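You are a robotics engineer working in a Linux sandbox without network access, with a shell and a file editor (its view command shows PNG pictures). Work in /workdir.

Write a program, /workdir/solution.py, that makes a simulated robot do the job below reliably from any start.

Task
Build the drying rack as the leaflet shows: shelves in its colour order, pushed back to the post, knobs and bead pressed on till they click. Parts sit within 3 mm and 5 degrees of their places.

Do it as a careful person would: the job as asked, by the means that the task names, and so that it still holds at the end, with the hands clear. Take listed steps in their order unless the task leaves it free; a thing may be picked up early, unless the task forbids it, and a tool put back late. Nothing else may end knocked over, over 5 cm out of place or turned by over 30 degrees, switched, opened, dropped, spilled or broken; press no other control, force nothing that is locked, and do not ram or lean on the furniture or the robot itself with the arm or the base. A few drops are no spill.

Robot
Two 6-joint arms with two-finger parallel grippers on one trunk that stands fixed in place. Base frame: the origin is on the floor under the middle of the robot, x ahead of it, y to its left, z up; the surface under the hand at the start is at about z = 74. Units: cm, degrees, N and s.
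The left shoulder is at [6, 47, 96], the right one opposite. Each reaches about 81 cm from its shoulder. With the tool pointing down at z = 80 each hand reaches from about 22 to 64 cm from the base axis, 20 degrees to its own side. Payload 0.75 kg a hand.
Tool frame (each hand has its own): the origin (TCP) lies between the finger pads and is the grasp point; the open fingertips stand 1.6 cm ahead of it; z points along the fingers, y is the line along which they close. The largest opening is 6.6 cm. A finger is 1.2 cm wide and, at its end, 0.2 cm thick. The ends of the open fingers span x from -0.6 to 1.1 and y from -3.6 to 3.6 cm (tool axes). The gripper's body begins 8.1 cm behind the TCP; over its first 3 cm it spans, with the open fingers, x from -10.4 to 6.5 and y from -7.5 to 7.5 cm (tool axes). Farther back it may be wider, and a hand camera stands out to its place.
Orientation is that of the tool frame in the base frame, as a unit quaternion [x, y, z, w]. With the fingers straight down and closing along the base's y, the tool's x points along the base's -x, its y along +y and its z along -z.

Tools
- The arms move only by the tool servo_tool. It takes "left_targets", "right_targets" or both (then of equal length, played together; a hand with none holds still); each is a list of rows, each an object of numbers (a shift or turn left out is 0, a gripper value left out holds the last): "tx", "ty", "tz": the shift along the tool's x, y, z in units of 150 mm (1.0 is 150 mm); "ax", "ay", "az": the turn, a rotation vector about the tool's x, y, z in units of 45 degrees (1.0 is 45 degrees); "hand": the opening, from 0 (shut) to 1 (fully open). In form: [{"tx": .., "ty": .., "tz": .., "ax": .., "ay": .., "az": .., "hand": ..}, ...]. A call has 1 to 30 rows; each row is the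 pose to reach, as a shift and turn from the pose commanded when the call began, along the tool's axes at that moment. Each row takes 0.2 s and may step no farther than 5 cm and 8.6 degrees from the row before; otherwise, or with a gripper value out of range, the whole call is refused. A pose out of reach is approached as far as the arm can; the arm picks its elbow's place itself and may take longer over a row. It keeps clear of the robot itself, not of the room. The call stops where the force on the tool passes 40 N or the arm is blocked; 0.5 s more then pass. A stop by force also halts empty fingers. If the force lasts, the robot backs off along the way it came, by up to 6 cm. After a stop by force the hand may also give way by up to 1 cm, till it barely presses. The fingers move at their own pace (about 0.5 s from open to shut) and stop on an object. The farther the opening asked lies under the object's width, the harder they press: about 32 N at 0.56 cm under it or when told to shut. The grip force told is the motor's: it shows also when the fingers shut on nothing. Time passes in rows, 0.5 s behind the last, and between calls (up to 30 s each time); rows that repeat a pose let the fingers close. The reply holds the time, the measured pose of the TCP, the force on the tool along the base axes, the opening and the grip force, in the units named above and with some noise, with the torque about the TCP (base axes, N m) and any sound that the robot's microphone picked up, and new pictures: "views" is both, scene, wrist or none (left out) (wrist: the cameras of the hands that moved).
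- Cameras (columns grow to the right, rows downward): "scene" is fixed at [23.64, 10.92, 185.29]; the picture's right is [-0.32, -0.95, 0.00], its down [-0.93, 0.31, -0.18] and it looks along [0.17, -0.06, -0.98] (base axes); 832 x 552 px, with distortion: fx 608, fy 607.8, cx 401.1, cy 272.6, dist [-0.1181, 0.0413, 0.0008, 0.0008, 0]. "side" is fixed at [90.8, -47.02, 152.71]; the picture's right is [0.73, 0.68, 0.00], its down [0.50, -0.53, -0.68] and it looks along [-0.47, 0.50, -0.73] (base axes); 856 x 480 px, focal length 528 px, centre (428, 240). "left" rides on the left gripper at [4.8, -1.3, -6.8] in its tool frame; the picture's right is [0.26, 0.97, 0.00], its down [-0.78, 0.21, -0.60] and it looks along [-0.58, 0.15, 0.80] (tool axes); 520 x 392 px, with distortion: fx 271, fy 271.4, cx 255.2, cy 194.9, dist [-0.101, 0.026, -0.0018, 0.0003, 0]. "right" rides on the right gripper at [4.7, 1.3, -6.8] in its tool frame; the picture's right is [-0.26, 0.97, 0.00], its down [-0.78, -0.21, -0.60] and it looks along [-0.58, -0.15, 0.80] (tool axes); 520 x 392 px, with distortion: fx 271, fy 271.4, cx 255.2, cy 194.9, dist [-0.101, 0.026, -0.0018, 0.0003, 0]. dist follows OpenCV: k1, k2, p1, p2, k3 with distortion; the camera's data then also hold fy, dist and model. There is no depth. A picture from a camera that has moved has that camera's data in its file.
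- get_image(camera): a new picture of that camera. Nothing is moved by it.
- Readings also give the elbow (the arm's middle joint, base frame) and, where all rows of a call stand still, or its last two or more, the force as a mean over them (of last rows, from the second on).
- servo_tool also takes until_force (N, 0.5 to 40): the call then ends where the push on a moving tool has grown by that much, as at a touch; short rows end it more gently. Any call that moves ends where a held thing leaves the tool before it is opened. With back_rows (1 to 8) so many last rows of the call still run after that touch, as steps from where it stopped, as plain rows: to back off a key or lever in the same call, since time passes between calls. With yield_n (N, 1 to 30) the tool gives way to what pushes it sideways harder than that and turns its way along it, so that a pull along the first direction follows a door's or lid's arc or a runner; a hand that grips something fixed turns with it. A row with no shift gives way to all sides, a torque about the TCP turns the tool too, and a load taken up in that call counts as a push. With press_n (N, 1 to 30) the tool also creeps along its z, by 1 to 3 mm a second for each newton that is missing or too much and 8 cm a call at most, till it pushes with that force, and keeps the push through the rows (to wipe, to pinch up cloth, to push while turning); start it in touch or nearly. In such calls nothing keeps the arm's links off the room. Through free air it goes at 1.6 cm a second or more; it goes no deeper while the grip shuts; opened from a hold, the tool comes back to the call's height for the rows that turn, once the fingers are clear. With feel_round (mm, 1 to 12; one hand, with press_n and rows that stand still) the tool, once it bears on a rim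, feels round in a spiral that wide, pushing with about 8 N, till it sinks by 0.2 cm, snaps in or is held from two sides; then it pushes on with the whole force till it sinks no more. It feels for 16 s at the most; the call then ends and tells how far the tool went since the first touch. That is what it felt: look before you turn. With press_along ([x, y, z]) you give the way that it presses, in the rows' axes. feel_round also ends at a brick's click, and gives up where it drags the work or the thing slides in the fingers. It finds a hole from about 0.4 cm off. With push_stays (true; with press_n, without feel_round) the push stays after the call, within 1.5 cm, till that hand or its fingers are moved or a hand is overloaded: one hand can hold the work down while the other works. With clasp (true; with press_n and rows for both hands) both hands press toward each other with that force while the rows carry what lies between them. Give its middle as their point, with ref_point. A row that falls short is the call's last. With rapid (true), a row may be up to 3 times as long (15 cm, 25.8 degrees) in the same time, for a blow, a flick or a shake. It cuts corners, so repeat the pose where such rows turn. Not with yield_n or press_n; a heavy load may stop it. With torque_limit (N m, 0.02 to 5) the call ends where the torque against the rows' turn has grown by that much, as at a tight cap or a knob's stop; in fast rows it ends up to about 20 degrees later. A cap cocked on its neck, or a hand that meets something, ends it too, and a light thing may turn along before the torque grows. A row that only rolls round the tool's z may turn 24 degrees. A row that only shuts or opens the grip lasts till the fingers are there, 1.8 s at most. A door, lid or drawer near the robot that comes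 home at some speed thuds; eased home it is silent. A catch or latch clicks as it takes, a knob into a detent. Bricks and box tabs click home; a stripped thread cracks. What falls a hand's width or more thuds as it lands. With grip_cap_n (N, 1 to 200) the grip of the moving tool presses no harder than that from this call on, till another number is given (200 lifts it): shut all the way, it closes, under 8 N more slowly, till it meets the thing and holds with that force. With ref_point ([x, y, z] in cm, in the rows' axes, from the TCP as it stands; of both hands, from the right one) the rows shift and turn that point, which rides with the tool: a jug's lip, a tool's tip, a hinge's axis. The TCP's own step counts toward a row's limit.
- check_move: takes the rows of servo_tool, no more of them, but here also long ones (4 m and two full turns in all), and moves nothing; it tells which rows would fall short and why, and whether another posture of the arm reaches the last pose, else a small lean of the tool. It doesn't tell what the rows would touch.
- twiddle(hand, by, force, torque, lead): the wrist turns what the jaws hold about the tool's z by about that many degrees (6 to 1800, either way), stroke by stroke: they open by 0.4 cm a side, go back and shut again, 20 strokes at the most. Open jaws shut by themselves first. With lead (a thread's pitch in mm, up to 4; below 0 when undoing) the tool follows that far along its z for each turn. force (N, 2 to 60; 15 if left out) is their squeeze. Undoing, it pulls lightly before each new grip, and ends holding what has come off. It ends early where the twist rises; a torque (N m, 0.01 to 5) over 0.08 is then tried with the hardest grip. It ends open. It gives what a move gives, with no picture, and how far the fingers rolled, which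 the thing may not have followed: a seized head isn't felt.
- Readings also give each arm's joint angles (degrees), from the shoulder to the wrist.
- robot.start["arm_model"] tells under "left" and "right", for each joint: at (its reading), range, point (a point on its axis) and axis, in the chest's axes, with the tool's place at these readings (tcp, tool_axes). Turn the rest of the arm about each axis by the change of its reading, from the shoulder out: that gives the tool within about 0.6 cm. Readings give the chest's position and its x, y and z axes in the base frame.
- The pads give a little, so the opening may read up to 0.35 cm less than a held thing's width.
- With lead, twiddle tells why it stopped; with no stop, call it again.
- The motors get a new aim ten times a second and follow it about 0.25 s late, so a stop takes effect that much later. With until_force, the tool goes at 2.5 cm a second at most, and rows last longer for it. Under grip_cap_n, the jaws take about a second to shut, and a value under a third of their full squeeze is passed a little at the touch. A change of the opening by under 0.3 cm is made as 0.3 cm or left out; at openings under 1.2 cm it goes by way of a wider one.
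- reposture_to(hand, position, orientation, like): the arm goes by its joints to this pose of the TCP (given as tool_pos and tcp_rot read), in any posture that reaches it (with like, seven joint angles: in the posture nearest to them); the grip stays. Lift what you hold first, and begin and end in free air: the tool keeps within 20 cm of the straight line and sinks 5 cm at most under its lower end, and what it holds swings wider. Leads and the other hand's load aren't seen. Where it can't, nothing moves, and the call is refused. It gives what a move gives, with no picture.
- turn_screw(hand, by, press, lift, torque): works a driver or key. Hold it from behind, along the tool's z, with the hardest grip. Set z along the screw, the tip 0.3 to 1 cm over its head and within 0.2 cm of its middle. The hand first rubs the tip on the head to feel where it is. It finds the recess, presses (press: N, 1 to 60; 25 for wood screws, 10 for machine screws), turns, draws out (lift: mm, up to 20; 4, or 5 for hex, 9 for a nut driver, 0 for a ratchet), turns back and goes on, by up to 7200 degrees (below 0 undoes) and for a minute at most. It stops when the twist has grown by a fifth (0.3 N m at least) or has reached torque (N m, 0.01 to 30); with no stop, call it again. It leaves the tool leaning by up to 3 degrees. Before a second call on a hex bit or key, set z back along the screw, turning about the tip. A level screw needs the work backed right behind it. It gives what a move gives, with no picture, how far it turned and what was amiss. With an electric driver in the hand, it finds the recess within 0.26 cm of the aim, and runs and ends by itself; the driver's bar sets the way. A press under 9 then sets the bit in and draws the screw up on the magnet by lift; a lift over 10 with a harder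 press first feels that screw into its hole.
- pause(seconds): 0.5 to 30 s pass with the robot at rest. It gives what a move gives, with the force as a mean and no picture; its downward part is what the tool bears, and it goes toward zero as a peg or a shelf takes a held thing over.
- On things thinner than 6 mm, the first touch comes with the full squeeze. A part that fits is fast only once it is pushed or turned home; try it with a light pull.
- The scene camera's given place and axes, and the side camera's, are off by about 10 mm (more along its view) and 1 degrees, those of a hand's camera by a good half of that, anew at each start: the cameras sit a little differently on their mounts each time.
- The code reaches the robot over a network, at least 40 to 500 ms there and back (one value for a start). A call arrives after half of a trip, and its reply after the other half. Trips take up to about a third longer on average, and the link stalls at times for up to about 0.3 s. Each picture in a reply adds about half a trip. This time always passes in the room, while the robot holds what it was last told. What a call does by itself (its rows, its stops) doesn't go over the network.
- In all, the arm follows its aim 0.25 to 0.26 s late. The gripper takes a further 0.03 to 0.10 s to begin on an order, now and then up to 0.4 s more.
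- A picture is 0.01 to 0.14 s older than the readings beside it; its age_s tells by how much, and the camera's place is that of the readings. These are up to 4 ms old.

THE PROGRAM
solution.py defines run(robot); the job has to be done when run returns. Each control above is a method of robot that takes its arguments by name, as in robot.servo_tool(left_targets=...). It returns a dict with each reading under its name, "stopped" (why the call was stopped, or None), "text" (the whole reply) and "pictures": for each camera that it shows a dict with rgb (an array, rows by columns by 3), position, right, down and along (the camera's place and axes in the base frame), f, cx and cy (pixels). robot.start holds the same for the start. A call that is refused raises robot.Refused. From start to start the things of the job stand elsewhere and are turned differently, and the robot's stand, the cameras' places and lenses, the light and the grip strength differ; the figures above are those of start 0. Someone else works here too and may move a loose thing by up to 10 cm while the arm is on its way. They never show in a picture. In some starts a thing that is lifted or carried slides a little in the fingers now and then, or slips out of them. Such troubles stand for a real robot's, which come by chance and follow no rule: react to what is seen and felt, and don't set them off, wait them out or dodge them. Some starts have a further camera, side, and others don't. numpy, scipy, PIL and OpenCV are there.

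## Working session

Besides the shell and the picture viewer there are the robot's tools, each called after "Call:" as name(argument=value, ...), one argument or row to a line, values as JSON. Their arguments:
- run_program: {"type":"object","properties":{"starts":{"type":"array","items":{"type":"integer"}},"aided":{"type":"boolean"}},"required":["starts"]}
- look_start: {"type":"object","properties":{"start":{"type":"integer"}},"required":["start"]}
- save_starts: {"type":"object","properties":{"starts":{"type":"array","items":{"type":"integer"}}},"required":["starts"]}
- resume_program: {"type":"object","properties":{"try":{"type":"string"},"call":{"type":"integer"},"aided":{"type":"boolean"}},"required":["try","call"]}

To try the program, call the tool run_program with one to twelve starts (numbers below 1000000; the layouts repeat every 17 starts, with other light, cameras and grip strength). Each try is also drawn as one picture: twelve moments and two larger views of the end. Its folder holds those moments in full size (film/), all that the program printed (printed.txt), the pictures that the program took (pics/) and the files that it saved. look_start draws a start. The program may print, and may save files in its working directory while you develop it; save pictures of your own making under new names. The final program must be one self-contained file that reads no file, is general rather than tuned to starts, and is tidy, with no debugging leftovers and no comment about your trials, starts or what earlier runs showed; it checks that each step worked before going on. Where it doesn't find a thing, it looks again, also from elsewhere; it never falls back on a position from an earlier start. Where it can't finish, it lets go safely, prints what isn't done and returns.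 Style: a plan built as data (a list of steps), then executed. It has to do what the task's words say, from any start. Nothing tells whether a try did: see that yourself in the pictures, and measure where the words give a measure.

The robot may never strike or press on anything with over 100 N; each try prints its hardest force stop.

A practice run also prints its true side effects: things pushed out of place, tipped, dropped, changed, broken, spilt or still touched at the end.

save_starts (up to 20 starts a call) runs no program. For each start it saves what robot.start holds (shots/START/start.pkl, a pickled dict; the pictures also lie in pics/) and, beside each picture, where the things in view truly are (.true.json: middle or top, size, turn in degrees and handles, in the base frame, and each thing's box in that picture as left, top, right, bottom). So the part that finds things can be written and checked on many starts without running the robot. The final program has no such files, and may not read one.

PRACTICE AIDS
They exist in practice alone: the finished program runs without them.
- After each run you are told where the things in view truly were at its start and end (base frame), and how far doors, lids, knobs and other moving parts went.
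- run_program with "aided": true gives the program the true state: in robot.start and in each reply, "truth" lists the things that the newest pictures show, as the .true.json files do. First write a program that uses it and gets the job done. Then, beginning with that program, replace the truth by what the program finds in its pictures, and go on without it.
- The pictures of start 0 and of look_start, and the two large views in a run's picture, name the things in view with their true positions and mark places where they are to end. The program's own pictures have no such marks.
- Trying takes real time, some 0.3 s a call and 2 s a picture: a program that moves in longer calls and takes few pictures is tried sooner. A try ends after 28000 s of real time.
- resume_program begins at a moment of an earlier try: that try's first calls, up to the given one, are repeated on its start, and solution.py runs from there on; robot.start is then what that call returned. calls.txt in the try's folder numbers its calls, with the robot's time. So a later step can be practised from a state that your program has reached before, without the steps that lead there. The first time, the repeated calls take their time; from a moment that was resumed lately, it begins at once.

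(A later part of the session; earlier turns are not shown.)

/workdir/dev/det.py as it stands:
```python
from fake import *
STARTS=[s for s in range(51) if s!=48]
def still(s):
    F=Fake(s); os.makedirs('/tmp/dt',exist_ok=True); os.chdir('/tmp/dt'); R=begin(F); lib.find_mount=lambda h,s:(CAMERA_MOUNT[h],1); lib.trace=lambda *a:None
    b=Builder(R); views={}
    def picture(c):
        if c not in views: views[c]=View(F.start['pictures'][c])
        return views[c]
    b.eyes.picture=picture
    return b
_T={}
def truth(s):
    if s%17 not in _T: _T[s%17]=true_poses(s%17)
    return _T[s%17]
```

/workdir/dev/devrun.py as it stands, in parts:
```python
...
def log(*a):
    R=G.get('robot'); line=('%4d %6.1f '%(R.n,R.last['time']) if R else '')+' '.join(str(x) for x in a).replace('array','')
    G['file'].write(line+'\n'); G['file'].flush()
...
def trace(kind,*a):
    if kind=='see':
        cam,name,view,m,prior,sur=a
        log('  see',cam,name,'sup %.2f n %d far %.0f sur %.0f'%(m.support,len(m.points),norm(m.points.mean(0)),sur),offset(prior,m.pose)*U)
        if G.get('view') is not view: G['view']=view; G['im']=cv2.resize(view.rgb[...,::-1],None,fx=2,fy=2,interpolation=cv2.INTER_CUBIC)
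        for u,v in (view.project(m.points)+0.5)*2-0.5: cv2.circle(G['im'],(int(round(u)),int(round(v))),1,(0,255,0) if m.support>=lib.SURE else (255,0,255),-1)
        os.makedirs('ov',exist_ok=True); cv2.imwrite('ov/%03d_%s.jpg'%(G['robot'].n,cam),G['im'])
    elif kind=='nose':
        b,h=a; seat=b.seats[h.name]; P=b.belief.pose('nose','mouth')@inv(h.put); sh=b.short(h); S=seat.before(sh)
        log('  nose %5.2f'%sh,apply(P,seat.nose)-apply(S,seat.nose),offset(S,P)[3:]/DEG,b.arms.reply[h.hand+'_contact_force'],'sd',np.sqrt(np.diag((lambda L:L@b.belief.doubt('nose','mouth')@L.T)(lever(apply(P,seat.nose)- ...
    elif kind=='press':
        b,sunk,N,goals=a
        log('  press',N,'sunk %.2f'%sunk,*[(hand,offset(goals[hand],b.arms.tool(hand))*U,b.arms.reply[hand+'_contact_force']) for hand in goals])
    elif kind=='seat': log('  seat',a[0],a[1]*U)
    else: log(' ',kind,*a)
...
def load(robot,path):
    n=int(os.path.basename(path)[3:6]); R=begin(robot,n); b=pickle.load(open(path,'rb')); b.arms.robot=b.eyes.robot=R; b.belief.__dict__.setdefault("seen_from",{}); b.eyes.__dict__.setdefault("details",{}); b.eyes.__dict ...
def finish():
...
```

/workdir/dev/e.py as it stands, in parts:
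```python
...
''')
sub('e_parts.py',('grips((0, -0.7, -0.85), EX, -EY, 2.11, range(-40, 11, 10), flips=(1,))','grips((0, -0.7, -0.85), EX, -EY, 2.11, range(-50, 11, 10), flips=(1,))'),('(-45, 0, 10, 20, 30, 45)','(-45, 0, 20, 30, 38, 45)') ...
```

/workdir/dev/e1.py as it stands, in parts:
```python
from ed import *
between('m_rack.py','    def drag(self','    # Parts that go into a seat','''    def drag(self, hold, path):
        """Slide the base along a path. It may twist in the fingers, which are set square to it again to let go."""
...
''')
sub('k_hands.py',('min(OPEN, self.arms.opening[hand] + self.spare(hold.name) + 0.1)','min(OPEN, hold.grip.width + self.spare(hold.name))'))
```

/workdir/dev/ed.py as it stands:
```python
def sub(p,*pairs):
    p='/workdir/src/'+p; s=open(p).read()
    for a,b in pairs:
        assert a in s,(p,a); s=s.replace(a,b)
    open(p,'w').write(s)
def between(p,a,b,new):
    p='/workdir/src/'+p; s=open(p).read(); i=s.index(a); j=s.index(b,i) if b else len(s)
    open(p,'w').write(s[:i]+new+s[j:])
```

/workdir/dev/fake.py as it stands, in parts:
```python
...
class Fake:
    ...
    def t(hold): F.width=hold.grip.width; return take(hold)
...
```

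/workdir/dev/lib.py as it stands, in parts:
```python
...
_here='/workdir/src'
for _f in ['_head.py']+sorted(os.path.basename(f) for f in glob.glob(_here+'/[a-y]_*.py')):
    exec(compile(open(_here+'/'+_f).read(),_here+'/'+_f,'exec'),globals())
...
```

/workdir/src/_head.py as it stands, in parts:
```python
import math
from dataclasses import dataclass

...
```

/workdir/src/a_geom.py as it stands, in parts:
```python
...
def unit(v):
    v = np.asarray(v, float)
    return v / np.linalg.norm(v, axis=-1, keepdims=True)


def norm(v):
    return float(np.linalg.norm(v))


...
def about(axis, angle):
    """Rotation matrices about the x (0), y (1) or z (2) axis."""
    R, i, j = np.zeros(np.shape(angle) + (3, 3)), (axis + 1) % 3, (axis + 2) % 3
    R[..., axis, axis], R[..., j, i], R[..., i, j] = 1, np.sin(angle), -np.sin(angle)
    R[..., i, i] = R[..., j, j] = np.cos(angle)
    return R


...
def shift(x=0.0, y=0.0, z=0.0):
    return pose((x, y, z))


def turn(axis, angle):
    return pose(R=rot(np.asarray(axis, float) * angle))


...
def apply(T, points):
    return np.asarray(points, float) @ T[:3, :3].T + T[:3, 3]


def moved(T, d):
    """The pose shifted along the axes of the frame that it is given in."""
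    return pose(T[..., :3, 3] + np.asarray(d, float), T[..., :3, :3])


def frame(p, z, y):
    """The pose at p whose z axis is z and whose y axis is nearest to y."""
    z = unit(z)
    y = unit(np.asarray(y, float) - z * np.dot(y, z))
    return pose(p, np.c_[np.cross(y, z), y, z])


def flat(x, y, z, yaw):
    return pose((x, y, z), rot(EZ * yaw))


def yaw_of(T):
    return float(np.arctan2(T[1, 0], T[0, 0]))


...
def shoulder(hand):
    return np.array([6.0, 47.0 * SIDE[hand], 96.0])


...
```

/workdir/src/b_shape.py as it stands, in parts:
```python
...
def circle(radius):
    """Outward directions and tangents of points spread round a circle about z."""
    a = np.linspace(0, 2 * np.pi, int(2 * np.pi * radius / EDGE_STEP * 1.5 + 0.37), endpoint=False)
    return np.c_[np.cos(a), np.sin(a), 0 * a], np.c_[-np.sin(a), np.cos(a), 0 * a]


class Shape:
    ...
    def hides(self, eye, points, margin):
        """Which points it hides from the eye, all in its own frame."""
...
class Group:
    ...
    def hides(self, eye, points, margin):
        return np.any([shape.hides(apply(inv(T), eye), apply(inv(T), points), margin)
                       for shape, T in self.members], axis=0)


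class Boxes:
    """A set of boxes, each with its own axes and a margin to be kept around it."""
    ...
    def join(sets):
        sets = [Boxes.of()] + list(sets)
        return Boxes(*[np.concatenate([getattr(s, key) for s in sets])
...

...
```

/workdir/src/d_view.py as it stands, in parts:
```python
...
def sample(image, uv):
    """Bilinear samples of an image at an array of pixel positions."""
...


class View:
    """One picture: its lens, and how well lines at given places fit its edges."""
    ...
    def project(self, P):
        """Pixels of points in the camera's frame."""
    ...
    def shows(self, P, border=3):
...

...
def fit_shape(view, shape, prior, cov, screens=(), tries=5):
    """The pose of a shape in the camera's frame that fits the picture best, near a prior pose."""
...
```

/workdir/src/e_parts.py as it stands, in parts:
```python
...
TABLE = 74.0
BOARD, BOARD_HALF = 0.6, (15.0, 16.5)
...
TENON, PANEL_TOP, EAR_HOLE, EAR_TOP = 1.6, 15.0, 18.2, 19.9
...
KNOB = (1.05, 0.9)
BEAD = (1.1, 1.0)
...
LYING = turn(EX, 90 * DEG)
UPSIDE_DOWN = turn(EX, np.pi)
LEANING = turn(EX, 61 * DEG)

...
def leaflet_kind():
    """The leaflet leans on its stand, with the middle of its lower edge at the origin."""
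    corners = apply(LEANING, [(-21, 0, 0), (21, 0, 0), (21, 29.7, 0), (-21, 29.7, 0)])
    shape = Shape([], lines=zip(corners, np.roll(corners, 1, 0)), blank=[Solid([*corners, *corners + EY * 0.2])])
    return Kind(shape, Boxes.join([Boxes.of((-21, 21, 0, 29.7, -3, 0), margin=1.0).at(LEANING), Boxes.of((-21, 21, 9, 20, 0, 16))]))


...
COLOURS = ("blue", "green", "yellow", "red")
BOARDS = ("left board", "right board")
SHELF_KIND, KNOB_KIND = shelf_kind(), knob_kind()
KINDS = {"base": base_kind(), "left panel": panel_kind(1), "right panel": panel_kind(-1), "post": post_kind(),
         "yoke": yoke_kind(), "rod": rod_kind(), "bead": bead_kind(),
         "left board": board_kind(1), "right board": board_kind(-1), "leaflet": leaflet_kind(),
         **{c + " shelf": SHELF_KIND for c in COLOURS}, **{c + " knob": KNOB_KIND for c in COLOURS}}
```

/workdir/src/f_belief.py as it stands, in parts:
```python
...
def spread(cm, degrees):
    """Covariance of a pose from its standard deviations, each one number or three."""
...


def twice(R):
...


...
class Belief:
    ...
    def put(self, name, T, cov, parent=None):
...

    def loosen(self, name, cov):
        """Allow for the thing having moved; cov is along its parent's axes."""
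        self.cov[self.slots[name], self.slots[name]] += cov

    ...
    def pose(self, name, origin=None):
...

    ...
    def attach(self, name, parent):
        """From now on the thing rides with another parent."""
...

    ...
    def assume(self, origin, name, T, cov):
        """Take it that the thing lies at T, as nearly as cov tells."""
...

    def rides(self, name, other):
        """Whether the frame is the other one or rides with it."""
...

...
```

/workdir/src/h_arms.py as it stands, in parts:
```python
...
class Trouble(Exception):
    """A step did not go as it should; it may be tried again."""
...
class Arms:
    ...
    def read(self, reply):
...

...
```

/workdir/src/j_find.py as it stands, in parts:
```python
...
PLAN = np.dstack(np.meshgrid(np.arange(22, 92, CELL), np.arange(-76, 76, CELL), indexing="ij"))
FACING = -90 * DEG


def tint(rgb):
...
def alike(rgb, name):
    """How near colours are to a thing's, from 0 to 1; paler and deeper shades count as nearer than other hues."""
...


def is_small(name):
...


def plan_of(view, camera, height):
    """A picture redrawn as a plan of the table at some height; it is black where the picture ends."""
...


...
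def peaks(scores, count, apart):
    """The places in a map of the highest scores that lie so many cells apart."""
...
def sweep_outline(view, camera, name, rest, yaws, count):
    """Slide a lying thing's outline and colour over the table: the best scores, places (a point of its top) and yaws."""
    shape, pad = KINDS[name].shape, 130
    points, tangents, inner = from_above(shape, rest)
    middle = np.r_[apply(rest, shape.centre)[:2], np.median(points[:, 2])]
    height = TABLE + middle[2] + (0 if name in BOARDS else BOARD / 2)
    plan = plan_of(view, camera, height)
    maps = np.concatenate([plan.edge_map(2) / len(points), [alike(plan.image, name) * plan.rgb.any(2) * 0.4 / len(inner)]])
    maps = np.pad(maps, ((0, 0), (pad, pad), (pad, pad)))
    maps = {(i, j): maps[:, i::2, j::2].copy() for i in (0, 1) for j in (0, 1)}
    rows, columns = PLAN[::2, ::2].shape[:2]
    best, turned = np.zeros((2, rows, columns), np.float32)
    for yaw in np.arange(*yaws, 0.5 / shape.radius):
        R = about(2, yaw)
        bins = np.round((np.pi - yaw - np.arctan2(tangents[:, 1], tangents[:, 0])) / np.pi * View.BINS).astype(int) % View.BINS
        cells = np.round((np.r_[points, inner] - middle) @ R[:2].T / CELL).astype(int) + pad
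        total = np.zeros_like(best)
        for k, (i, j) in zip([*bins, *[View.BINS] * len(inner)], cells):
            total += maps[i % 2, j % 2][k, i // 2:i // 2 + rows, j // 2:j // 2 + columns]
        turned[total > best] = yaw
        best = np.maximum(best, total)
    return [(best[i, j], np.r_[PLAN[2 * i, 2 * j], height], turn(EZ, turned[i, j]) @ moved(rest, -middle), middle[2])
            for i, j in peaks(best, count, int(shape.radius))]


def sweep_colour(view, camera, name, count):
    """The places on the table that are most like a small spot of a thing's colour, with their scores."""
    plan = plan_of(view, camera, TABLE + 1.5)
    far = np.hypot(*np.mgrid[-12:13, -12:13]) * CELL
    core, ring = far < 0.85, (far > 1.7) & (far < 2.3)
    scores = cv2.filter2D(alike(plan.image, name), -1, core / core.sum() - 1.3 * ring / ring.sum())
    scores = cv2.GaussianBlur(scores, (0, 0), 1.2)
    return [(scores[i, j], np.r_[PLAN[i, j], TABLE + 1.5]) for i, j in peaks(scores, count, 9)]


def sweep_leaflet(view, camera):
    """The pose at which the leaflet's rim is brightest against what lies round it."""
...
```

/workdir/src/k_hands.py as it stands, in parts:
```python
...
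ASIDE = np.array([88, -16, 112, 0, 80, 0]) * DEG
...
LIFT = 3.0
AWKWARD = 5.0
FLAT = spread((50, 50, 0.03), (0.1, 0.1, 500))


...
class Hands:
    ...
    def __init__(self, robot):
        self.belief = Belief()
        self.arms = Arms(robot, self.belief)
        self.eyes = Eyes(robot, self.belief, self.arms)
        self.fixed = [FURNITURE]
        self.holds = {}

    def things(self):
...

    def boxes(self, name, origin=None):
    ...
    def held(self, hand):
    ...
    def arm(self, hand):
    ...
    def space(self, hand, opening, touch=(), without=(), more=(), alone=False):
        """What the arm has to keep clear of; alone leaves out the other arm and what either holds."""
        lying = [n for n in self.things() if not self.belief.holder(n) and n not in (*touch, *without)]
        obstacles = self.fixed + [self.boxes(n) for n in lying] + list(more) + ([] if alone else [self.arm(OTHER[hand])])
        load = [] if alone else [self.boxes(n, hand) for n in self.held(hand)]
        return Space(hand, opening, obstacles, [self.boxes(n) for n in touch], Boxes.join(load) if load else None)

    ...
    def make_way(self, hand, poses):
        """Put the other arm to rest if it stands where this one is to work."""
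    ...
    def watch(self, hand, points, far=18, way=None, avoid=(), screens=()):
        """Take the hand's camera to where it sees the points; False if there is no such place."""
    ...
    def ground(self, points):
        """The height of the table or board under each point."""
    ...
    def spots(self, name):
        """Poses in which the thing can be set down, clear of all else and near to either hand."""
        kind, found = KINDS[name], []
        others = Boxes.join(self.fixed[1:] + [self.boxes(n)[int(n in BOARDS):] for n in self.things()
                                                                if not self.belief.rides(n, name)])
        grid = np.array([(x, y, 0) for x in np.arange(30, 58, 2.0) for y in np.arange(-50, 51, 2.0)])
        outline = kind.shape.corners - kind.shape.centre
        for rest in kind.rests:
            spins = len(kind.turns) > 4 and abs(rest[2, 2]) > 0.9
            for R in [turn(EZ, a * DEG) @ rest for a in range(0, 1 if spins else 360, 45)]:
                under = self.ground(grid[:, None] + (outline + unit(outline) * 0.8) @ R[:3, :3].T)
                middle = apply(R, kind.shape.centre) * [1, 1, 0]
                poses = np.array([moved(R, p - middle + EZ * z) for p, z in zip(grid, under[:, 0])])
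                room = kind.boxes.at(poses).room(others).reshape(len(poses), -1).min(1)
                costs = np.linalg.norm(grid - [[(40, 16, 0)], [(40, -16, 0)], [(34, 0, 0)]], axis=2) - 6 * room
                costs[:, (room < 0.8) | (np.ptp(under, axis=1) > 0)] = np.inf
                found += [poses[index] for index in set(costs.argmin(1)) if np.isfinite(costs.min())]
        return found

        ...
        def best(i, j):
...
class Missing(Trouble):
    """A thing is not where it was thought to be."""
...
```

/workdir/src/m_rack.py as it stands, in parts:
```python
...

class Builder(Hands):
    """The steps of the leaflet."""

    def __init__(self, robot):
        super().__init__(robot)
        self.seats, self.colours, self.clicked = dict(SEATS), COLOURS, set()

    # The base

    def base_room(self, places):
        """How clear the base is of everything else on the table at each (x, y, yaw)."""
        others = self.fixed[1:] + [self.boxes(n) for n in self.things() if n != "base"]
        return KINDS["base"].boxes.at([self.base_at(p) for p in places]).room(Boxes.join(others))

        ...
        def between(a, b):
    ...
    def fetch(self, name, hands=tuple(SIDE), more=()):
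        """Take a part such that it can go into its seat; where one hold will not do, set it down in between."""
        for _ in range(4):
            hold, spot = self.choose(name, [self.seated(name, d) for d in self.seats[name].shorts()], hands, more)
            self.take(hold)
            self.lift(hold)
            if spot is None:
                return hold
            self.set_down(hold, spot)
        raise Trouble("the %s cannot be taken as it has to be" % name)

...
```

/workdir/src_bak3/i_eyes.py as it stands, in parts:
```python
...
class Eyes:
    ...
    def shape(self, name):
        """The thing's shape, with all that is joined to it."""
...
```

View /tmp/m2.png

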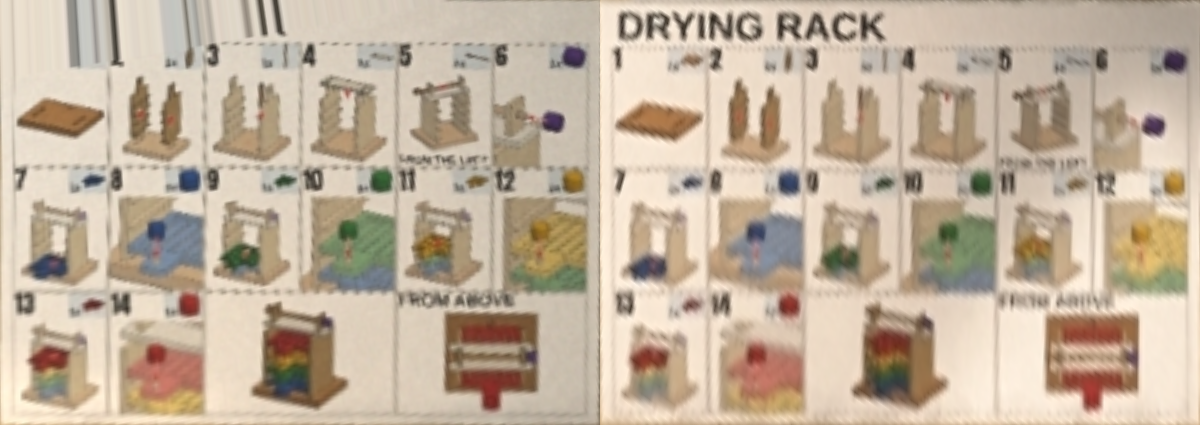

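```bash
cd /workdir/dev && python - <<'E'
from ed import *
sub('_head.py',("import math\n","import itertools\nimport math\n"))
sub('e_parts.py',("LEANING = turn(EX, 61 * DEG)","LEANING = shift(z=1.0) @ turn(EX, 58.6 * DEG)"),
("with the middle of its lower edge at the origin","with the middle of its lower edge over the origin"),
('''SHELF_KIND, KNOB_KIND =''','''HOLDERS = {"left panel": ("left board", shift(-12.5, 10, BOARD + TENON)), "post": ("left board", shift(11.5, 6.5, BOARD)),
           "rod": ("left board", frame((-3.32, 13.1, 2.1), EX, EZ)), "right panel": ("right board", shift(12.5, 10, BOARD + TENON)),
           "yoke": ("right board", shift(-2, 12.8, 2.03)), "bead": ("right board", frame((-11.5, 6.1, 1.7), EX, EZ))}
SHELF_KIND, KNOB_KIND ='''))
sub('m_rack.py',("FACING = -90 * DEG\n",""),("class Builder(Hands):","class Builder(Seeker):"),
("        for _ in range(4):\n            hold, spot =","        for _ in range(5):\n            if is_small(name):\n                self.examine(name)\n            hold, spot ="))
sub('f_belief.py',('''    def loosen(self''','''    def drop(self, name):
        """Forget where a thing is."""
        self.parent[name] = None
        return self.local.pop(name, None) if name != "base" else self.local.get(name)

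    def loosen(self'''.replace('''self.local.pop(name, None) if name != "base" else self.local.get(name)''','self.local.pop(name, None)')))
between('j_find.py','    return [(best[i, j], np.r_[PLAN[2 * i','def sweep_colour','''    return [(best[i, j], flat(*PLAN[2 * i, 2 * j], 0, turned[i, j]) @ moved(rest, -middle * [1, 1, 0]))
            for i, j in peaks(best, count, int(shape.radius))]


''')
sub('j_find.py',("the best scores, places (a point of its top) and yaws.","the best scores, with its poses over the floor."),
("return [(scores[i, j], np.r_[PLAN[i, j], TABLE + 1.5]) for","return [(scores[i, j], shift(*PLAN[i, j]) @ KINDS[name].rests[0]) for"),
("""The places on the table that are most like a small spot of a thing's colour, with their scores.""","""Search the table for a small spot of a thing's colour: the best scores, with its poses over the floor."""))
s=open('/workdir/src/j_find.py').read()
s+='''

def colour_order(view, leaflet):
    """The colours of the knobs in the leaflet's steps, whose pose in the camera's frame is given; None if unclear."""
    patch = np.array([(x, y, 0) for x in np.linspace(-1, 1, 9) for y in np.linspace(-1, 1, 9)])
    P = apply(leaflet @ LEANING, np.array(ICONS)[:, None] + patch)
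    if not view.shows(P).all():
        return None
    rgb = sample(view.image, view.project(P))
    scores = {colour: np.sort(alike(rgb, colour))[:, -12:].mean(1) for colour in COLOURS}
    order = max(itertools.permutations(COLOURS), key=lambda order: sum(scores[c][k] for k, c in enumerate(order)))
    trace("note", "order %s %s" % (order, [round(float(scores[c][k]), 2) for k, c in enumerate(order)]))
    return order if all(scores[c][k] > 0.25 for k, c in enumerate(order)) else None


def clutter_in(view, camera):
    """The middles of the squares of the table, 4 cm wide, that something covers."""
    plan = plan_of(view, camera, TABLE + 4)
    covered = ((alike(plan.image, "table") < 0.3) & plan.rgb.any(2)).astype(np.float32)
    rows, columns = np.nonzero(cv2.blur(covered, (20, 20))[10::20, 10::20] > 0.6)
    return np.c_[PLAN[10::20, 10::20][rows, columns], np.full(len(rows), TABLE + 4)]


def hole_shows(view, name, T):
    """Whether the end of a round part that faces the camera has a hole; T is its pose in the camera's frame."""
    radius, half = BEAD if name == "bead" else KNOB
    out = circle(1.0)[0]
    face = EZ * half * np.sign(inv(T)[2, 3])
    core, ring = [sample(view.image, view.project(apply(T, face + out * r))[None])[0].sum(1) for r in (0.2, 0.68)]
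    trace("hole", view, name, T, np.median(core) / np.median(ring))
    return np.median(core) < 0.8 * np.median(ring)
'''
s=s.replace("FACING = -90 * DEG\n","FACING = -90 * DEG\nICONS = [(-7.8, 17.0, 0), (5.7, 17.0, 0), (19.2, 17.0, 0), (-7.8, 8.4, 0)]\n")
open('/workdir/src/j_find.py','w').write(s)
open('/workdir/src/l_seek.py','w').write('''# ------------------------------------------------------- looking for things

UNSEEN = Boxes.of((26, 60, -80, 80, TABLE, 96), (60, 100, -45, 45, TABLE, 101))
LOOKOUTS = [(x, y * side, TABLE) for y in (14, 44) for x in (40, 60) for side in SIDE.values()]
GUESSED = spread((0.4, 0.4, 0.6), (3, 3, 2.5))
LOOSE = spread((50, 50, 0.4), (5, 5, 500))


class Seeker(Hands):
    """Finds things: at the start, and when they have been moved or have fallen."""

    def __init__(self, robot):
        super().__init__(robot)
        self.overhead = [camera for camera in ("scene", "side") if camera in robot.start["pictures"]]
        self.decoys = []

    def free_hands(self, point):
        """The hands that hold nothing, the nearest to a point first."""
        return sorted((hand for hand in SIDE if not self.held(hand)), key=lambda hand: norm(point - shoulder(hand)))

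    def stand_aside(self):
        for hand in self.free_hands(np.zeros(3)):
            self.rest(hand, ASIDE)

    def approach(self, points, far, way=None):
        """Bring some hand's camera to where it sees the points, and tell which."""
        for hand in self.free_hands(np.reshape(points, (-1, 3)).mean(0)):
            self.make_way(hand, [pose(np.reshape(points, (-1, 3)).mean(0) + EZ * far / 2, UPSIDE_DOWN[:3, :3])])
            if self.watch(hand, points, far, way):
                return hand
        return None

    def pictures(self, *places):
        """Pictures to search: from above with the arms aside, then from the hands, over some places and all about."""
        self.stand_aside()
        for camera in self.overhead:
            yield camera, self.eyes.picture(camera)
        for place in (*places, *LOOKOUTS):
            hand = self.approach(np.array(place), 28, -EZ)
            if hand:
                yield hand, self.eyes.picture(hand)

    def guesses(self, camera, view, name):
        """Where a picture may show a thing that lies about: how likely each pose is, and the pose."""
        eye, kind = self.belief.pose(camera + " camera"), KINDS[name]
        if name == "leaflet":
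            return [(1.0, sweep_leaflet(view, eye))]
        if name in BOARDS:
            found = sweep_outline(view, eye, name, np.eye(4), (FACING - 0.5, FACING + 0.5), 6)
            return [(score, moved(T, EZ * TABLE)) for score, T in found if T[1, 3] * SIDE[name.split()[0]] > 0]
        if is_small(name):
            found = sweep_colour(view, eye, name, 8)
        else:
            flip = shift(*kind.shape.centre) @ turn(EX if name == "rod" else EZ, np.pi) @ shift(*-kind.shape.centre)
            found = [(score, T @ other) for rest in kind.rests for score, T in sweep_outline(view, eye, name, rest, (0, 2 * np.pi), 4)
                     for other in ([np.eye(4), flip] if name in ("base", "rod") else [np.eye(4)])]
        others = Boxes.join([self.boxes(n) for n in self.things() if n not in BOARDS and (name, True) != ("base", self.belief.rides(n, name))])
        kept = []
        for score, T in found:
            middle = apply(T, kind.shape.centre)
            T = moved(T, EZ * self.ground(middle))
            middle = apply(T, kind.shape.centre)
            if name == "base" or not others.hides(eye[:3, 3], middle[None] + EZ * 0.5, 0.0)[0]:
                score -= 0.3 * sum(norm((middle - place)[:2]) < 1.5 for other, place in self.decoys if other == name)
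                kept.append((score - 0.5 * self.clutter.hides(eye[:3, 3], middle[None], 2.0)[0], T))
        return kept

    def spot(self, camera, view, name):
        """Search a picture for a thing, and take it into the belief if it is there."""
        belief, eye = self.belief, camera + " camera"
        found, back = self.guesses(camera, view, name), inv(belief.pose(eye))
        if not is_small(name):
            axes, screens = twice(back[:3, :3]), self.eyes.screens(camera, [name])
            fits = [(score, fit_shape(view, KINDS[name].shape, back @ T, axes @ GUESSED @ axes.T * (6 if name == "leaflet" else 1), screens))
                    for score, T in found]
            found = [(score + 2 * match.support - 2, belief.pose(eye) @ match.pose) for score, match in fits
                     if match is not None and match.support > SURE and len(match.points) > 30]
        score, T = max(found, key=lambda item: item[0], default=(-np.inf, None))
        trace("spot", camera, name, sorted([round(float(s), 2) for s, _ in found])[::-1][:3], T)
        if score < (0.2 if is_small(name) else -0.3):
            return False
        belief.put(name, back @ T, spread(0.5, 1) if is_small(name) else spread(1.0, 2), eye)
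        belief.attach(name, None)
        if name in ("base", "leaflet", *BOARDS):
            level = flat(*T[:2, 3], TABLE + KINDS[name].rests[0][2, 3], yaw_of(T))
            belief.assume(None, name, level, FLAT * (25 if name == "leaflet" else 1))
        if not is_small(name):
            self.eyes.see(camera, view, name)
        return True

    def find(self, name):
        """Look for a thing until it is found, first where it last was."""
        last = [apply(self.belief.pose(name), KINDS[name].shape.centre)[:2].tolist() + [TABLE]] if name in self.belief.local else []
        self.stand_aside()
        self.belief.drop(name)
        if not any(self.spot(camera, view, name) for camera, view in self.pictures(*last)):
            raise Trouble("the %s cannot be found" % name)

    def survey(self):
        """See where everything is. Small parts that are hidden now are looked for when their turn comes."""
        belief = self.belief
        self.stand_aside()
        view = self.eyes.picture("scene")
        for name in (*BOARDS, "leaflet", "base"):
            if not self.spot("scene", view, name):
                self.find(name)
        for name, (board, T) in HOLDERS.items():
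            belief.put(name, T, spread((0.15, 0.15, 0.05), (0.5, 0.5, 1.5)), board)
            belief.attach(name, None)
        for name in HOLDERS:
            if not is_small(name) and self.eyes.see("scene", view, name) is False:
                belief.loosen(name, SHIFTED)
        for colour in COLOURS:
            self.spot("scene", view, colour + " shelf")
        self.note_clutter(view)
        for colour in COLOURS:
            self.spot("scene", view, colour + " knob")
        self.fixed = [FURNITURE]

    def note_clutter(self, view):
        """Mind what else lies on the table, beyond the middles of the boards."""
        eye = self.belief.pose("scene camera")
        places = clutter_in(view, eye)
        left, right = [self.belief.pose(board)[1, 3] for board in BOARDS]
        known = Boxes.join([self.boxes(name) for name in self.things()] + [self.arm(hand) for hand in SIDE])
        places = places[~known.hides(eye[:3, 3], places, 2.0) & (np.abs(places[:, 0] - 55) < 26)
                        & ((places[:, 1] > left) | (places[:, 1] < right))]
        self.clutter = Boxes.of(*[(x - 2, x + 2, y - 2, y + 2, TABLE, TABLE + 9) for x, y, _ in places])

    def read_leaflet(self):
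        """The colours of the shelves from the lowest up."""
        for camera in (*self.overhead, *SIDE):
            if camera in SIDE:
                T = self.belief.pose("leaflet") @ LEANING
                self.rest(OTHER[camera])
                self.watch(camera, apply(T, ICONS), 32, -T[:3, 2])
            view = self.eyes.picture(camera)
            if self.eyes.see(camera, view, "leaflet"):
                order = colour_order(view, self.belief.pose("leaflet", camera + " camera"))
                if order:
                    return order
        raise Trouble("the leaflet cannot be read")

    def examine(self, name):
        """Look closely at a small round part, to see how it lies and at which end its hole is."""
        belief, kind, way = self.belief, KINDS[name], -EZ
        for _ in range(3):
            middle = belief.pose(name)[:3, 3]
            hand = self.approach(middle + np.array([(0, 0, 0.9), (1, 0, 0), (-1, 0, 0), (0, 1, 0), (0, -1, 0)]), 16, way)
            if not hand:
                raise Trouble("no camera can get near the " + name)
            view, eye = self.eyes.picture(hand), hand + " camera"
            self.eyes.see(hand, view, min(BOARDS, key=lambda board: norm(belief.pose(board)[:3, 3] - middle)))
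            spots = [T[:3, 3] + EZ * (middle[2] - T[2, 3]) for score, T in sweep_colour(view, belief.pose(eye), name, 4) if score > 0.2]
            middle = min(spots, key=lambda spot: norm(spot - middle) * (norm(spot - middle) > 2.0), default=middle)
            back, screens = inv(belief.pose(eye)), self.eyes.screens(hand, [name])
            axes = twice(back[:3, :3])
            fits = [fit_shape(view, kind.shape, back @ pose(middle, R[:3, :3]), axes @ spread(0.45, 11) @ axes.T, screens, 3)
                    for R in [np.eye(4)] + [turn(EZ, a * DEG) @ LYING for a in range(0, 180, 30)]]
            match = max(filter(None, fits), key=lambda match: match.support - 0.004 * match.cost, default=None)
            if match is None or match.support < SURE or alike(sample(view.image, view.project(match.points * 0.3 + match.pose[:3, 3] * 0.7)[None]), name).mean() < 0.2:
                raise Missing(name)
            trace("note", "fits %s" % [m and round(m.support, 2) for m in fits])
            slant = unit(inv(match.pose)[:3, 3])[2]
            T = match.pose @ UPSIDE_DOWN if hole_shows(view, name, match.pose) == (slant > 0) else match.pose
            belief.put(name, T, spread(0.4, 6), eye)
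            belief.attach(name, None)
            self.settle(name)
            self.eyes.see(hand, view, name)
            if abs(slant) > 0.4:
                return
            axis = belief.pose(name)[:3, 2]
            way = axis * np.sign(axis @ (middle - shoulder(hand))) - EZ

    def settle(self, name):
        """Take it that a small round part lies on the table or a board, unless it is seen well above them."""
        T = self.belief.pose(name)
        upright = abs(T[2, 2]) > 0.7
        rest = self.ground(T[:3, 3]) + KINDS[name].shape.corners[:, 2 if upright else 0].max()
        if T[2, 3] < rest + 1.3:
            level = frame(np.r_[T[:2, 3], rest], EZ * np.sign(T[2, 2]) if upright else T[:3, 2] * [1, 1, 0], T[:3, 1] + 1e-6)
            tilted = gap(T, level)[1] > 12 * DEG
            self.belief.assume(None, name, level, spread((50, 50, 0.3), (8, 8, 500)) if tilted else spread((50, 50, 0.15), (2, 2, 500)))
''')
sub('k_hands.py',("self.fixed = [FURNITURE]","self.fixed, self.clutter = [FURNITURE, UNSEEN], Boxes.of()"),("obstacles = self.fixed + [self.boxes(n) for n in lying]","obstacles = self.fixed + [self.clutter] + [self.boxes(n) for n in lying]"),("self.fixed[1:] + [self.boxes(n)[int","[self.clutter] + [self.boxes(n)[int"),
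("AWKWARD = 5.0\n","AWKWARD = 5.0\nUNSEEN = Boxes.of((26, 60, -80, 80, TABLE, 96), (60, 100, -45, 45, TABLE, 101))\n"))
sub('l_seek.py',("UNSEEN = Boxes.of((26, 60, -80, 80, TABLE, 96), (60, 100, -45, 45, TABLE, 101))\n",""))
sub('m_rack.py',("others = self.fixed[1:] + [self.boxes(n) for n in self.things() if n != \"base\"]","others = [self.boxes(n) for n in self.things() if n != \"base\"]"))
s=open('devrun.py').read()
s=s.replace("    elif kind=='seat':","""    elif kind=='spot':
        cam,name,sc,T=a; t=G.get('truth',{}).get(name)
        log('  spot',cam,name,sc,'' if T is None else T[:3,3],'' if t is None or T is None else 'err %s %.0f'%(T[:3,3]-t[:3,3],gap(T,t)[1]/DEG))
    elif kind=='hole':
        view,name,T,ratio=a; u,v=view.project(T[:3,3]).astype(int); im=np.pad(view.rgb,((40,40),(40,40),(0,0)))[v:v+80,u:u+80,::-1]
        log('  hole',name,'%.2f slant %.2f'%(ratio,unit(inv(T)[:3,3])[2])); os.makedirs('ov',exist_ok=True); cv2.imwrite('ov/hole_%03d_%03d.png'%(G['robot'].n,ratio*100),im)
    elif kind=='seat':""").replace("b.fixed[0]=FURNITURE;","b.fixed=[FURNITURE]; b.__dict__.setdefault('clutter',Boxes.of()); b.__dict__.setdefault('decoys',[]); b.__dict__.setdefault('overhead',['scene']);")
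open('devrun.py','w').write(s)
E
cat > t34.py <<'E'
from det import *
import devrun
for s in map(int,sys.argv[1:]):
    b=still(s); os.makedirs('/tmp/dt/%d'%s,exist_ok=True); os.chdir('/tmp/dt/%d'%s); G['file']=open('log.txt','w'); G['truth']=truth(s); lib.trace=devrun.trace
    b.stand_aside=lambda:None; b.find=lambda n:log('FIND',n); t0=time.time()
    try: b.survey(); v=b.eyes.picture('scene'); colour_order(v,b.belief.pose('leaflet','scene camera'))
    except Exception: log(traceback.format_exc())
    log('time %.0f'%(time.time()-t0),len(b.clutter.centres))
E
python t34.py 12; cut -c14-150 /tmp/dt/12/log.txt
```

```text
 spot scene left board [0.4, -0.26] [43.9  26.43 75.04] err [-0.73  0.88  1.04] 2
 see scene left board sup 0.77 n 268 far 157 sur 1 [ 0.15  0.02 -0.97  0.21 -0.59  0.12]
 spot scene right board [0.15, -0.36] [ 43.73 -34.14  74.33] err [ 0.43 -1.74  0.33] 3
 see scene right board sup 0.73 n 164 far 150 sur 1 [ 0.09 -0.29 -0.72  0.53  0.67  0.46]
 spot scene leaflet [0.95] [ 72.78 -13.65  74.37] 
 see scene leaflet sup 0.97 n 212 far 149 sur 1 [-0.   -0.08 -0.22  0.24  0.32 -0.13]
 spot scene base [0.68, 0.39, -0.09] [55.32 -1.2  75.49] err [-0.38 -0.2  -0.51] 3
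 see scene base sup 0.76 n 167 far 154 sur 3 [-0.04  0.13  0.16  0.1  -0.21  0.41]
 see scene left panel sup 0.57 n 316 far 155 sur 1 [-0.12 -0.1   0.03 -0.21  0.27  0.25]
 see scene post sup 0.68 n 41 far 148 sur 8 [ 0.07  0.63 -0.14  1.01  0.14  0.22]
 see scene rod sup 0.70 n 58 far 159 sur 9 [-0.09 -0.15  0.1  -0.08  0.15 -0.01]
 see scene right panel sup 0.35 n 263 far 142 sur 1 [-0.09 -0.07  0.04 -0.08  0.27 -0.42]
 see scene yoke sup 0.85 n 140 far 151 sur 2 [-0.1  -0.09 -0.07  0.18  0.19 -0.04]
 spot scene blue shelf [0.9, 0.64, -0.06] [38.81 16.98 74.32] err [-1.47 -1.3  -0.29] 1
 see scene blue shelf sup 0.83 n 411 far 155 sur 1 [-0.08 -0.03  0.57  0.38 -0.17  0.07]
 spot scene green shelf [1.03, 0.79, 0.1] [ 38.82 -41.23  74.55] err [ 0.04 -1.43 -0.06] 2
 see scene green shelf sup 0.89 n 476 far 149 sur 0 [ 0.03  0.02  0.16 -0.04  0.42 -0.08]
 spot scene yellow shelf [0.7, 0.66, 0.53] [ 38.82 -41.23  74.55] err [ -0.78 -75.6   -0.06] 60
 see scene yellow shelf sup 0.89 n 473 far 149 sur 0 [ 0.03  0.02  0.16 -0.03  0.43 -0.09]
 spot scene red shelf [0.7, 0.53, 0.51] [ 38.82 -41.23  74.55] err [  3.96 -23.01  -0.06] 89
 see scene red shelf sup 0.89 n 473 far 149 sur 0 [ 0.03  0.02  0.16 -0.03  0.43 -0.09]
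 spot scene blue knob [0.83, 0.34, 0.34] [57.8 10.4 75.5] err [-1.3 -0.8  0. ] 0
 spot scene green knob [0.69, -0.07, -0.13] [ 43.4 -22.6  75.5] err [-0.4 -1.4  0. ] 0
 spot scene yellow knob [0.8, -0.12, -0.16] [73.  35.  74.9] err [-2.3 -1.1  0. ] 0
 spot scene red knob [0.54, 0.51, 0.39] [ 29.6 -15.2  74.9] err [-19.8  24.4  -0.6] 0
 note order ('blue', 'green', 'yellow', 'red') [0.8, 0.57, 0.46, 0.42]
ime 6 89
```

```bash
cd /workdir/dev && python - <<'E'
from ed import *
sub('j_find.py',("* plan.rgb.any(2) * 0.4 / len(inner)]])","* plan.rgb.any(2) / len(inner)]])"),
("""        total = np.zeros_like(best)
""","""        sums = np.zeros((2, rows, columns), np.float32)
"""),("            total += maps[i % 2","            sums[k // View.BINS] += maps[i % 2"),
("        turned[total > best] = yaw\n","        total = sums[0] * np.sqrt(sums[1])\n        turned[total > best] = yaw\n"))
between('l_seek.py','        others = Boxes.join([self.boxes(n) for n in self.things() if n not in BOARDS and','    def spot(','''        others = Boxes.join(self.boxes(n) for n in self.things() if n not in BOARDS and not self.belief.rides(n, name)
                            and (not is_small(name) or n == "leaflet" or n.split()[0] == name.split()[0]))
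        kept = []
        for score, T in found:
            place = apply(T, kind.shape.centre) * [1, 1, 0]
            place[2] = self.ground(place)
            if not others.hides(eye[:3, 3], place[None] + EZ * 0.5, 0.1)[0]:
                score -= 0.3 * sum(norm((place - decoy)[:2]) < 1.5 for other, decoy in self.decoys if other == name)
                kept.append((score - 0.5 * self.clutter.hides(eye[:3, 3], place[None], 2.0)[0], moved(T, EZ * place[2])))
        return kept

''')
sub('l_seek.py',("(score + 2 * match.support - 2, belief","(score * 0.5 + match.support - 0.65, belief"),("and len(match.points) > 30]","and len(match.points) > 30 and score > 0.15]"),("if score < (0.2 if is_small(name) else -0.3):","if score < (0.2 if is_small(name) else 0):"))
E
python t34.py $(seq 0 2 50 | grep -v 48) > /dev/null 2>&1 & python t34.py $(seq 1 2 49) >/dev/null 2>&1; wait; cat > t35.py <<'E'
import re,sys,numpy as np,collections
best=collections.defaultdict(list)
for d in sys.argv[1:]:
    L=open(d+'/log.txt').read().split('\n'); bad=[]
    for l in L:
        m=re.search(r'spot (\w+) ([a-z ]+) (\[.*?\]) (.*)',l)
        if m:
            sc=eval(m.group(3)); e=re.search(r'err \[(.*)\] (\d+)',l); n=m.group(2); small='knob' in n or n=='bead'
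            ok=sc and sc[0]>=(0.2 if small else 0)
            if not ok: bad.append('%s-%s'%(n,sc[:1]))
            elif e and (np.linalg.norm(np.array(e.group(1).split(),float))>5 or (int(e.group(2))>8 and not small)): bad.append('%s WRONG %s %s'%(n,sc[:2],e.group(2)))
            else: best[n].append((sc[0],sc[0]-(sc[1] if len(sc)>1 else -1)))
        if 'Error' in l: bad.append(l)
        if 'order' in l and ("('blue', 'green', 'yellow', 'red')" not in l or min(eval(l[l.rindex('['):]))<0.3): bad.append(l[l.index('order'):])
    print(d.split('/')[-1]+':',*bad,end=' | ')
print()
for n,v in best.items(): v=np.array(v); print(n,len(v),np.percentile(v[:,0],[0,10,50]).round(2),np.percentile(v[:,1],[0,10,50]).round(2),end='; ')
E
python t35.py $(ls -d /tmp/dt/[0-9]* | sort -V) | sed 's/ shelf/S/g; s/ knob/K/g'
```

```text
0: redS WRONG [0.04] 88 | 1: greenS WRONG [0.03, -0.01] 178 | 2: redK WRONG [0.47, 0.39] 0 | 3: redK WRONG [0.45, 0.43] 0 order ('blue', 'green', 'yellow', 'red') [0.27, 0.35, 0.49, 0.5] | 4: redK WRONG [0.44, 0.37] 0 | 5: | 6: redK WRONG [0.48] 0 | 7: right board WRONG [0.2] 3 blueS-[] redS-[] blueK WRONG [0.55, 0.42] 0 yellowK WRONG [0.31, 0.28] 0 | 8: redK WRONG [0.46, 0.44] 0 | 9: blueK WRONG [0.33, 0.31] 0 redK WRONG [0.43, 0.34] 0 | 10: blueS-[] greenS-[] | 11: blueK WRONG [0.44, 0.43] 0 greenK WRONG [0.47, 0.44] 0 | 12: redS-[] redK WRONG [0.54, 0.51] 0 | 13: blueS-[] yellowK WRONG [0.36, 0.36] 0 redK WRONG [0.37] 0 | 14: right board WRONG [0.26, 0.11] 17 greenK WRONG [0.43, 0.37] 0 | 15: redK WRONG [0.46, 0.37] 0 | 16: yellowS-[] redK WRONG [0.53, 0.52] 0 | 17: yellowS-[] redK WRONG [0.38, 0.25] 0 | 18: blueK WRONG [0.38, 0.38] 0 | 19: redK WRONG [0.44, 0.31] 0 | 20: yellowS-[] redK WRONG [0.45, 0.44] 0 order ('blue', 'green', 'yellow', 'red') [0.18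, 0.32, 0.7, 0.36] | 21: yellowS-[] redK WRONG [0.48, 0.46] 0 | 22: base-[] blueK WRONG [0.43, 0.36] 0 | 23: right board WRONG [0.07, 0.01] 1 redS-[-0.04] blueK WRONG [0.37, 0.36] 0 greenK WRONG [0.42, 0.4] 0 redK WRONG [0.56, 0.48] 0 | 24: blueK WRONG [0.4] 0 redK WRONG [0.44, 0.44] 0 | 25: yellowS-[] | 26: yellowS-[] yellowK WRONG [0.52, 0.51] 0 redK WRONG [0.38, 0.38] 0 | 27: yellowS-[] yellowK WRONG [0.46, 0.45] 0 redK WRONG [0.49, 0.19] 0 | 28: yellowS-[] blueK WRONG [0.28, 0.27] 0 redK WRONG [0.43, 0.37] 0 | 29: redS-[] redK WRONG [0.51, 0.47] 0 | 30: redK WRONG [0.36, 0.36] 0 | 31: | 32: greenS-[] redK WRONG [0.2] 0 order ('blue', 'green', 'yellow', 'red') [0.83, 0.49, 0.27, 0.3] | 33: | 34: redK WRONG [0.43, 0.4] 0 | 35: blueK WRONG [0.4, 0.2] 0 redK WRONG [0.42, 0.32] 0 | 36: yellowS-[] | 37: yellowS-[] redS-[] | 38: redS WRONG [0.27, 0.26] 180 | 39: blueK WRONG [0.64, 0.34] 0 | 40: greenS-[] blueK WRONG [0.4, 0.36] 0 redK WRONG [0.41, 0.4] 0 | 41: blueS WRONG [0.4, 0.37] 180 blueK WRONG [0.46, 0.37] 0 yellowK WRONG [0.44, 0.35] 0 redK WRONG [0.51, 0.4] 0 | 42: yellowS-[] order ('blue', 'green', 'yellow', 'red') [0.21, 0.41, 0.55, 0.56] | 43: yellowS-[] yellowK WRONG [0.55, 0.46] 0 | 44: right board WRONG [0.46] 3 blueS-[] blueK WRONG [0.42, 0.41] 0 redK WRONG [0.42, 0.4] 0 | 45: blueK WRONG [0.28, 0.25] 0 redK WRONG [0.53, 0.51] 0 | 46: redK WRONG [0.32, 0.27] 0 | 47: yellowS-[] blueK WRONG [0.34, 0.29] 0 yellowK WRONG [0.39, 0.38] 0 redK WRONG [0.5, 0.48] 0 | 49: greenS WRONG [0.16, 0.04] 179 yellowS-[] redS WRONG [0.16, 0.12] 178 blueK WRONG [0.42, 0.38] 0 redK WRONG [0.47, 0.4] 0 | 50: greenS-[] redK-[-0.02] | 
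left board 50 [0.18 0.27 0.35] [0.14 0.29 1.31]; right board 46 [0.1  0.24 0.39] [0.02 0.18 1.2 ]; leaflet 50 [0.74 0.81 0.82] [1.74 1.81 1.82]; base 49 [0.19 0.33 0.52] [0.01 0.09 0.11]; blueS 45 [0.01 0.25 0.49] [0.   0.08 0.13]; greenS 44 [0.13 0.3  0.56] [0.07 0.1  0.13]; yellowS 36 [0.33 0.41 0.55] [0.04 0.06 0.11]; blueK 34 [0.25 0.44 0.76] [0.11 0.23 0.42]; greenK 47 [0.51 0.64 0.77] [0.04 0.14 0.35]; yellowK 43 [0.25 0.51 0.71] [0.01 0.14 0.51]; redK 18 [0.28 0.34 0.69] [0.02 0.05 0.28]; redS 42 [0.16 0.31 0.52] [0.05 0.07 0.13]; 
```

```bash
cd /workdir/dev && cat > t36.py <<'E'
from det import *
out=pickle.load(open('/workdir/dev/cols.pkl','rb')); ims=[]
for s in (2,7,23,39,42,43):
    st=pickle.load(open(f'/workdir/shots/{s}/start.pkl','rb')); v=View(st['pictures']['scene']); C=out[s][1]
    p=plan_of(v,C,TABLE+4); im=p.rgb[...,::-1].copy()
    for x,y,_ in clutter_in(v,C): cv2.circle(im,(int((y+76)/CELL),int((x-22)/CELL)),3,(255,0,255),-1)
    ims.append(im[::-1,::-1])
cv2.imwrite('/tmp/m.png',np.vstack([np.hstack(ims[i:i+2]) for i in (0,2,4)]))
E
python t36.py
```

```text
(no output)
```

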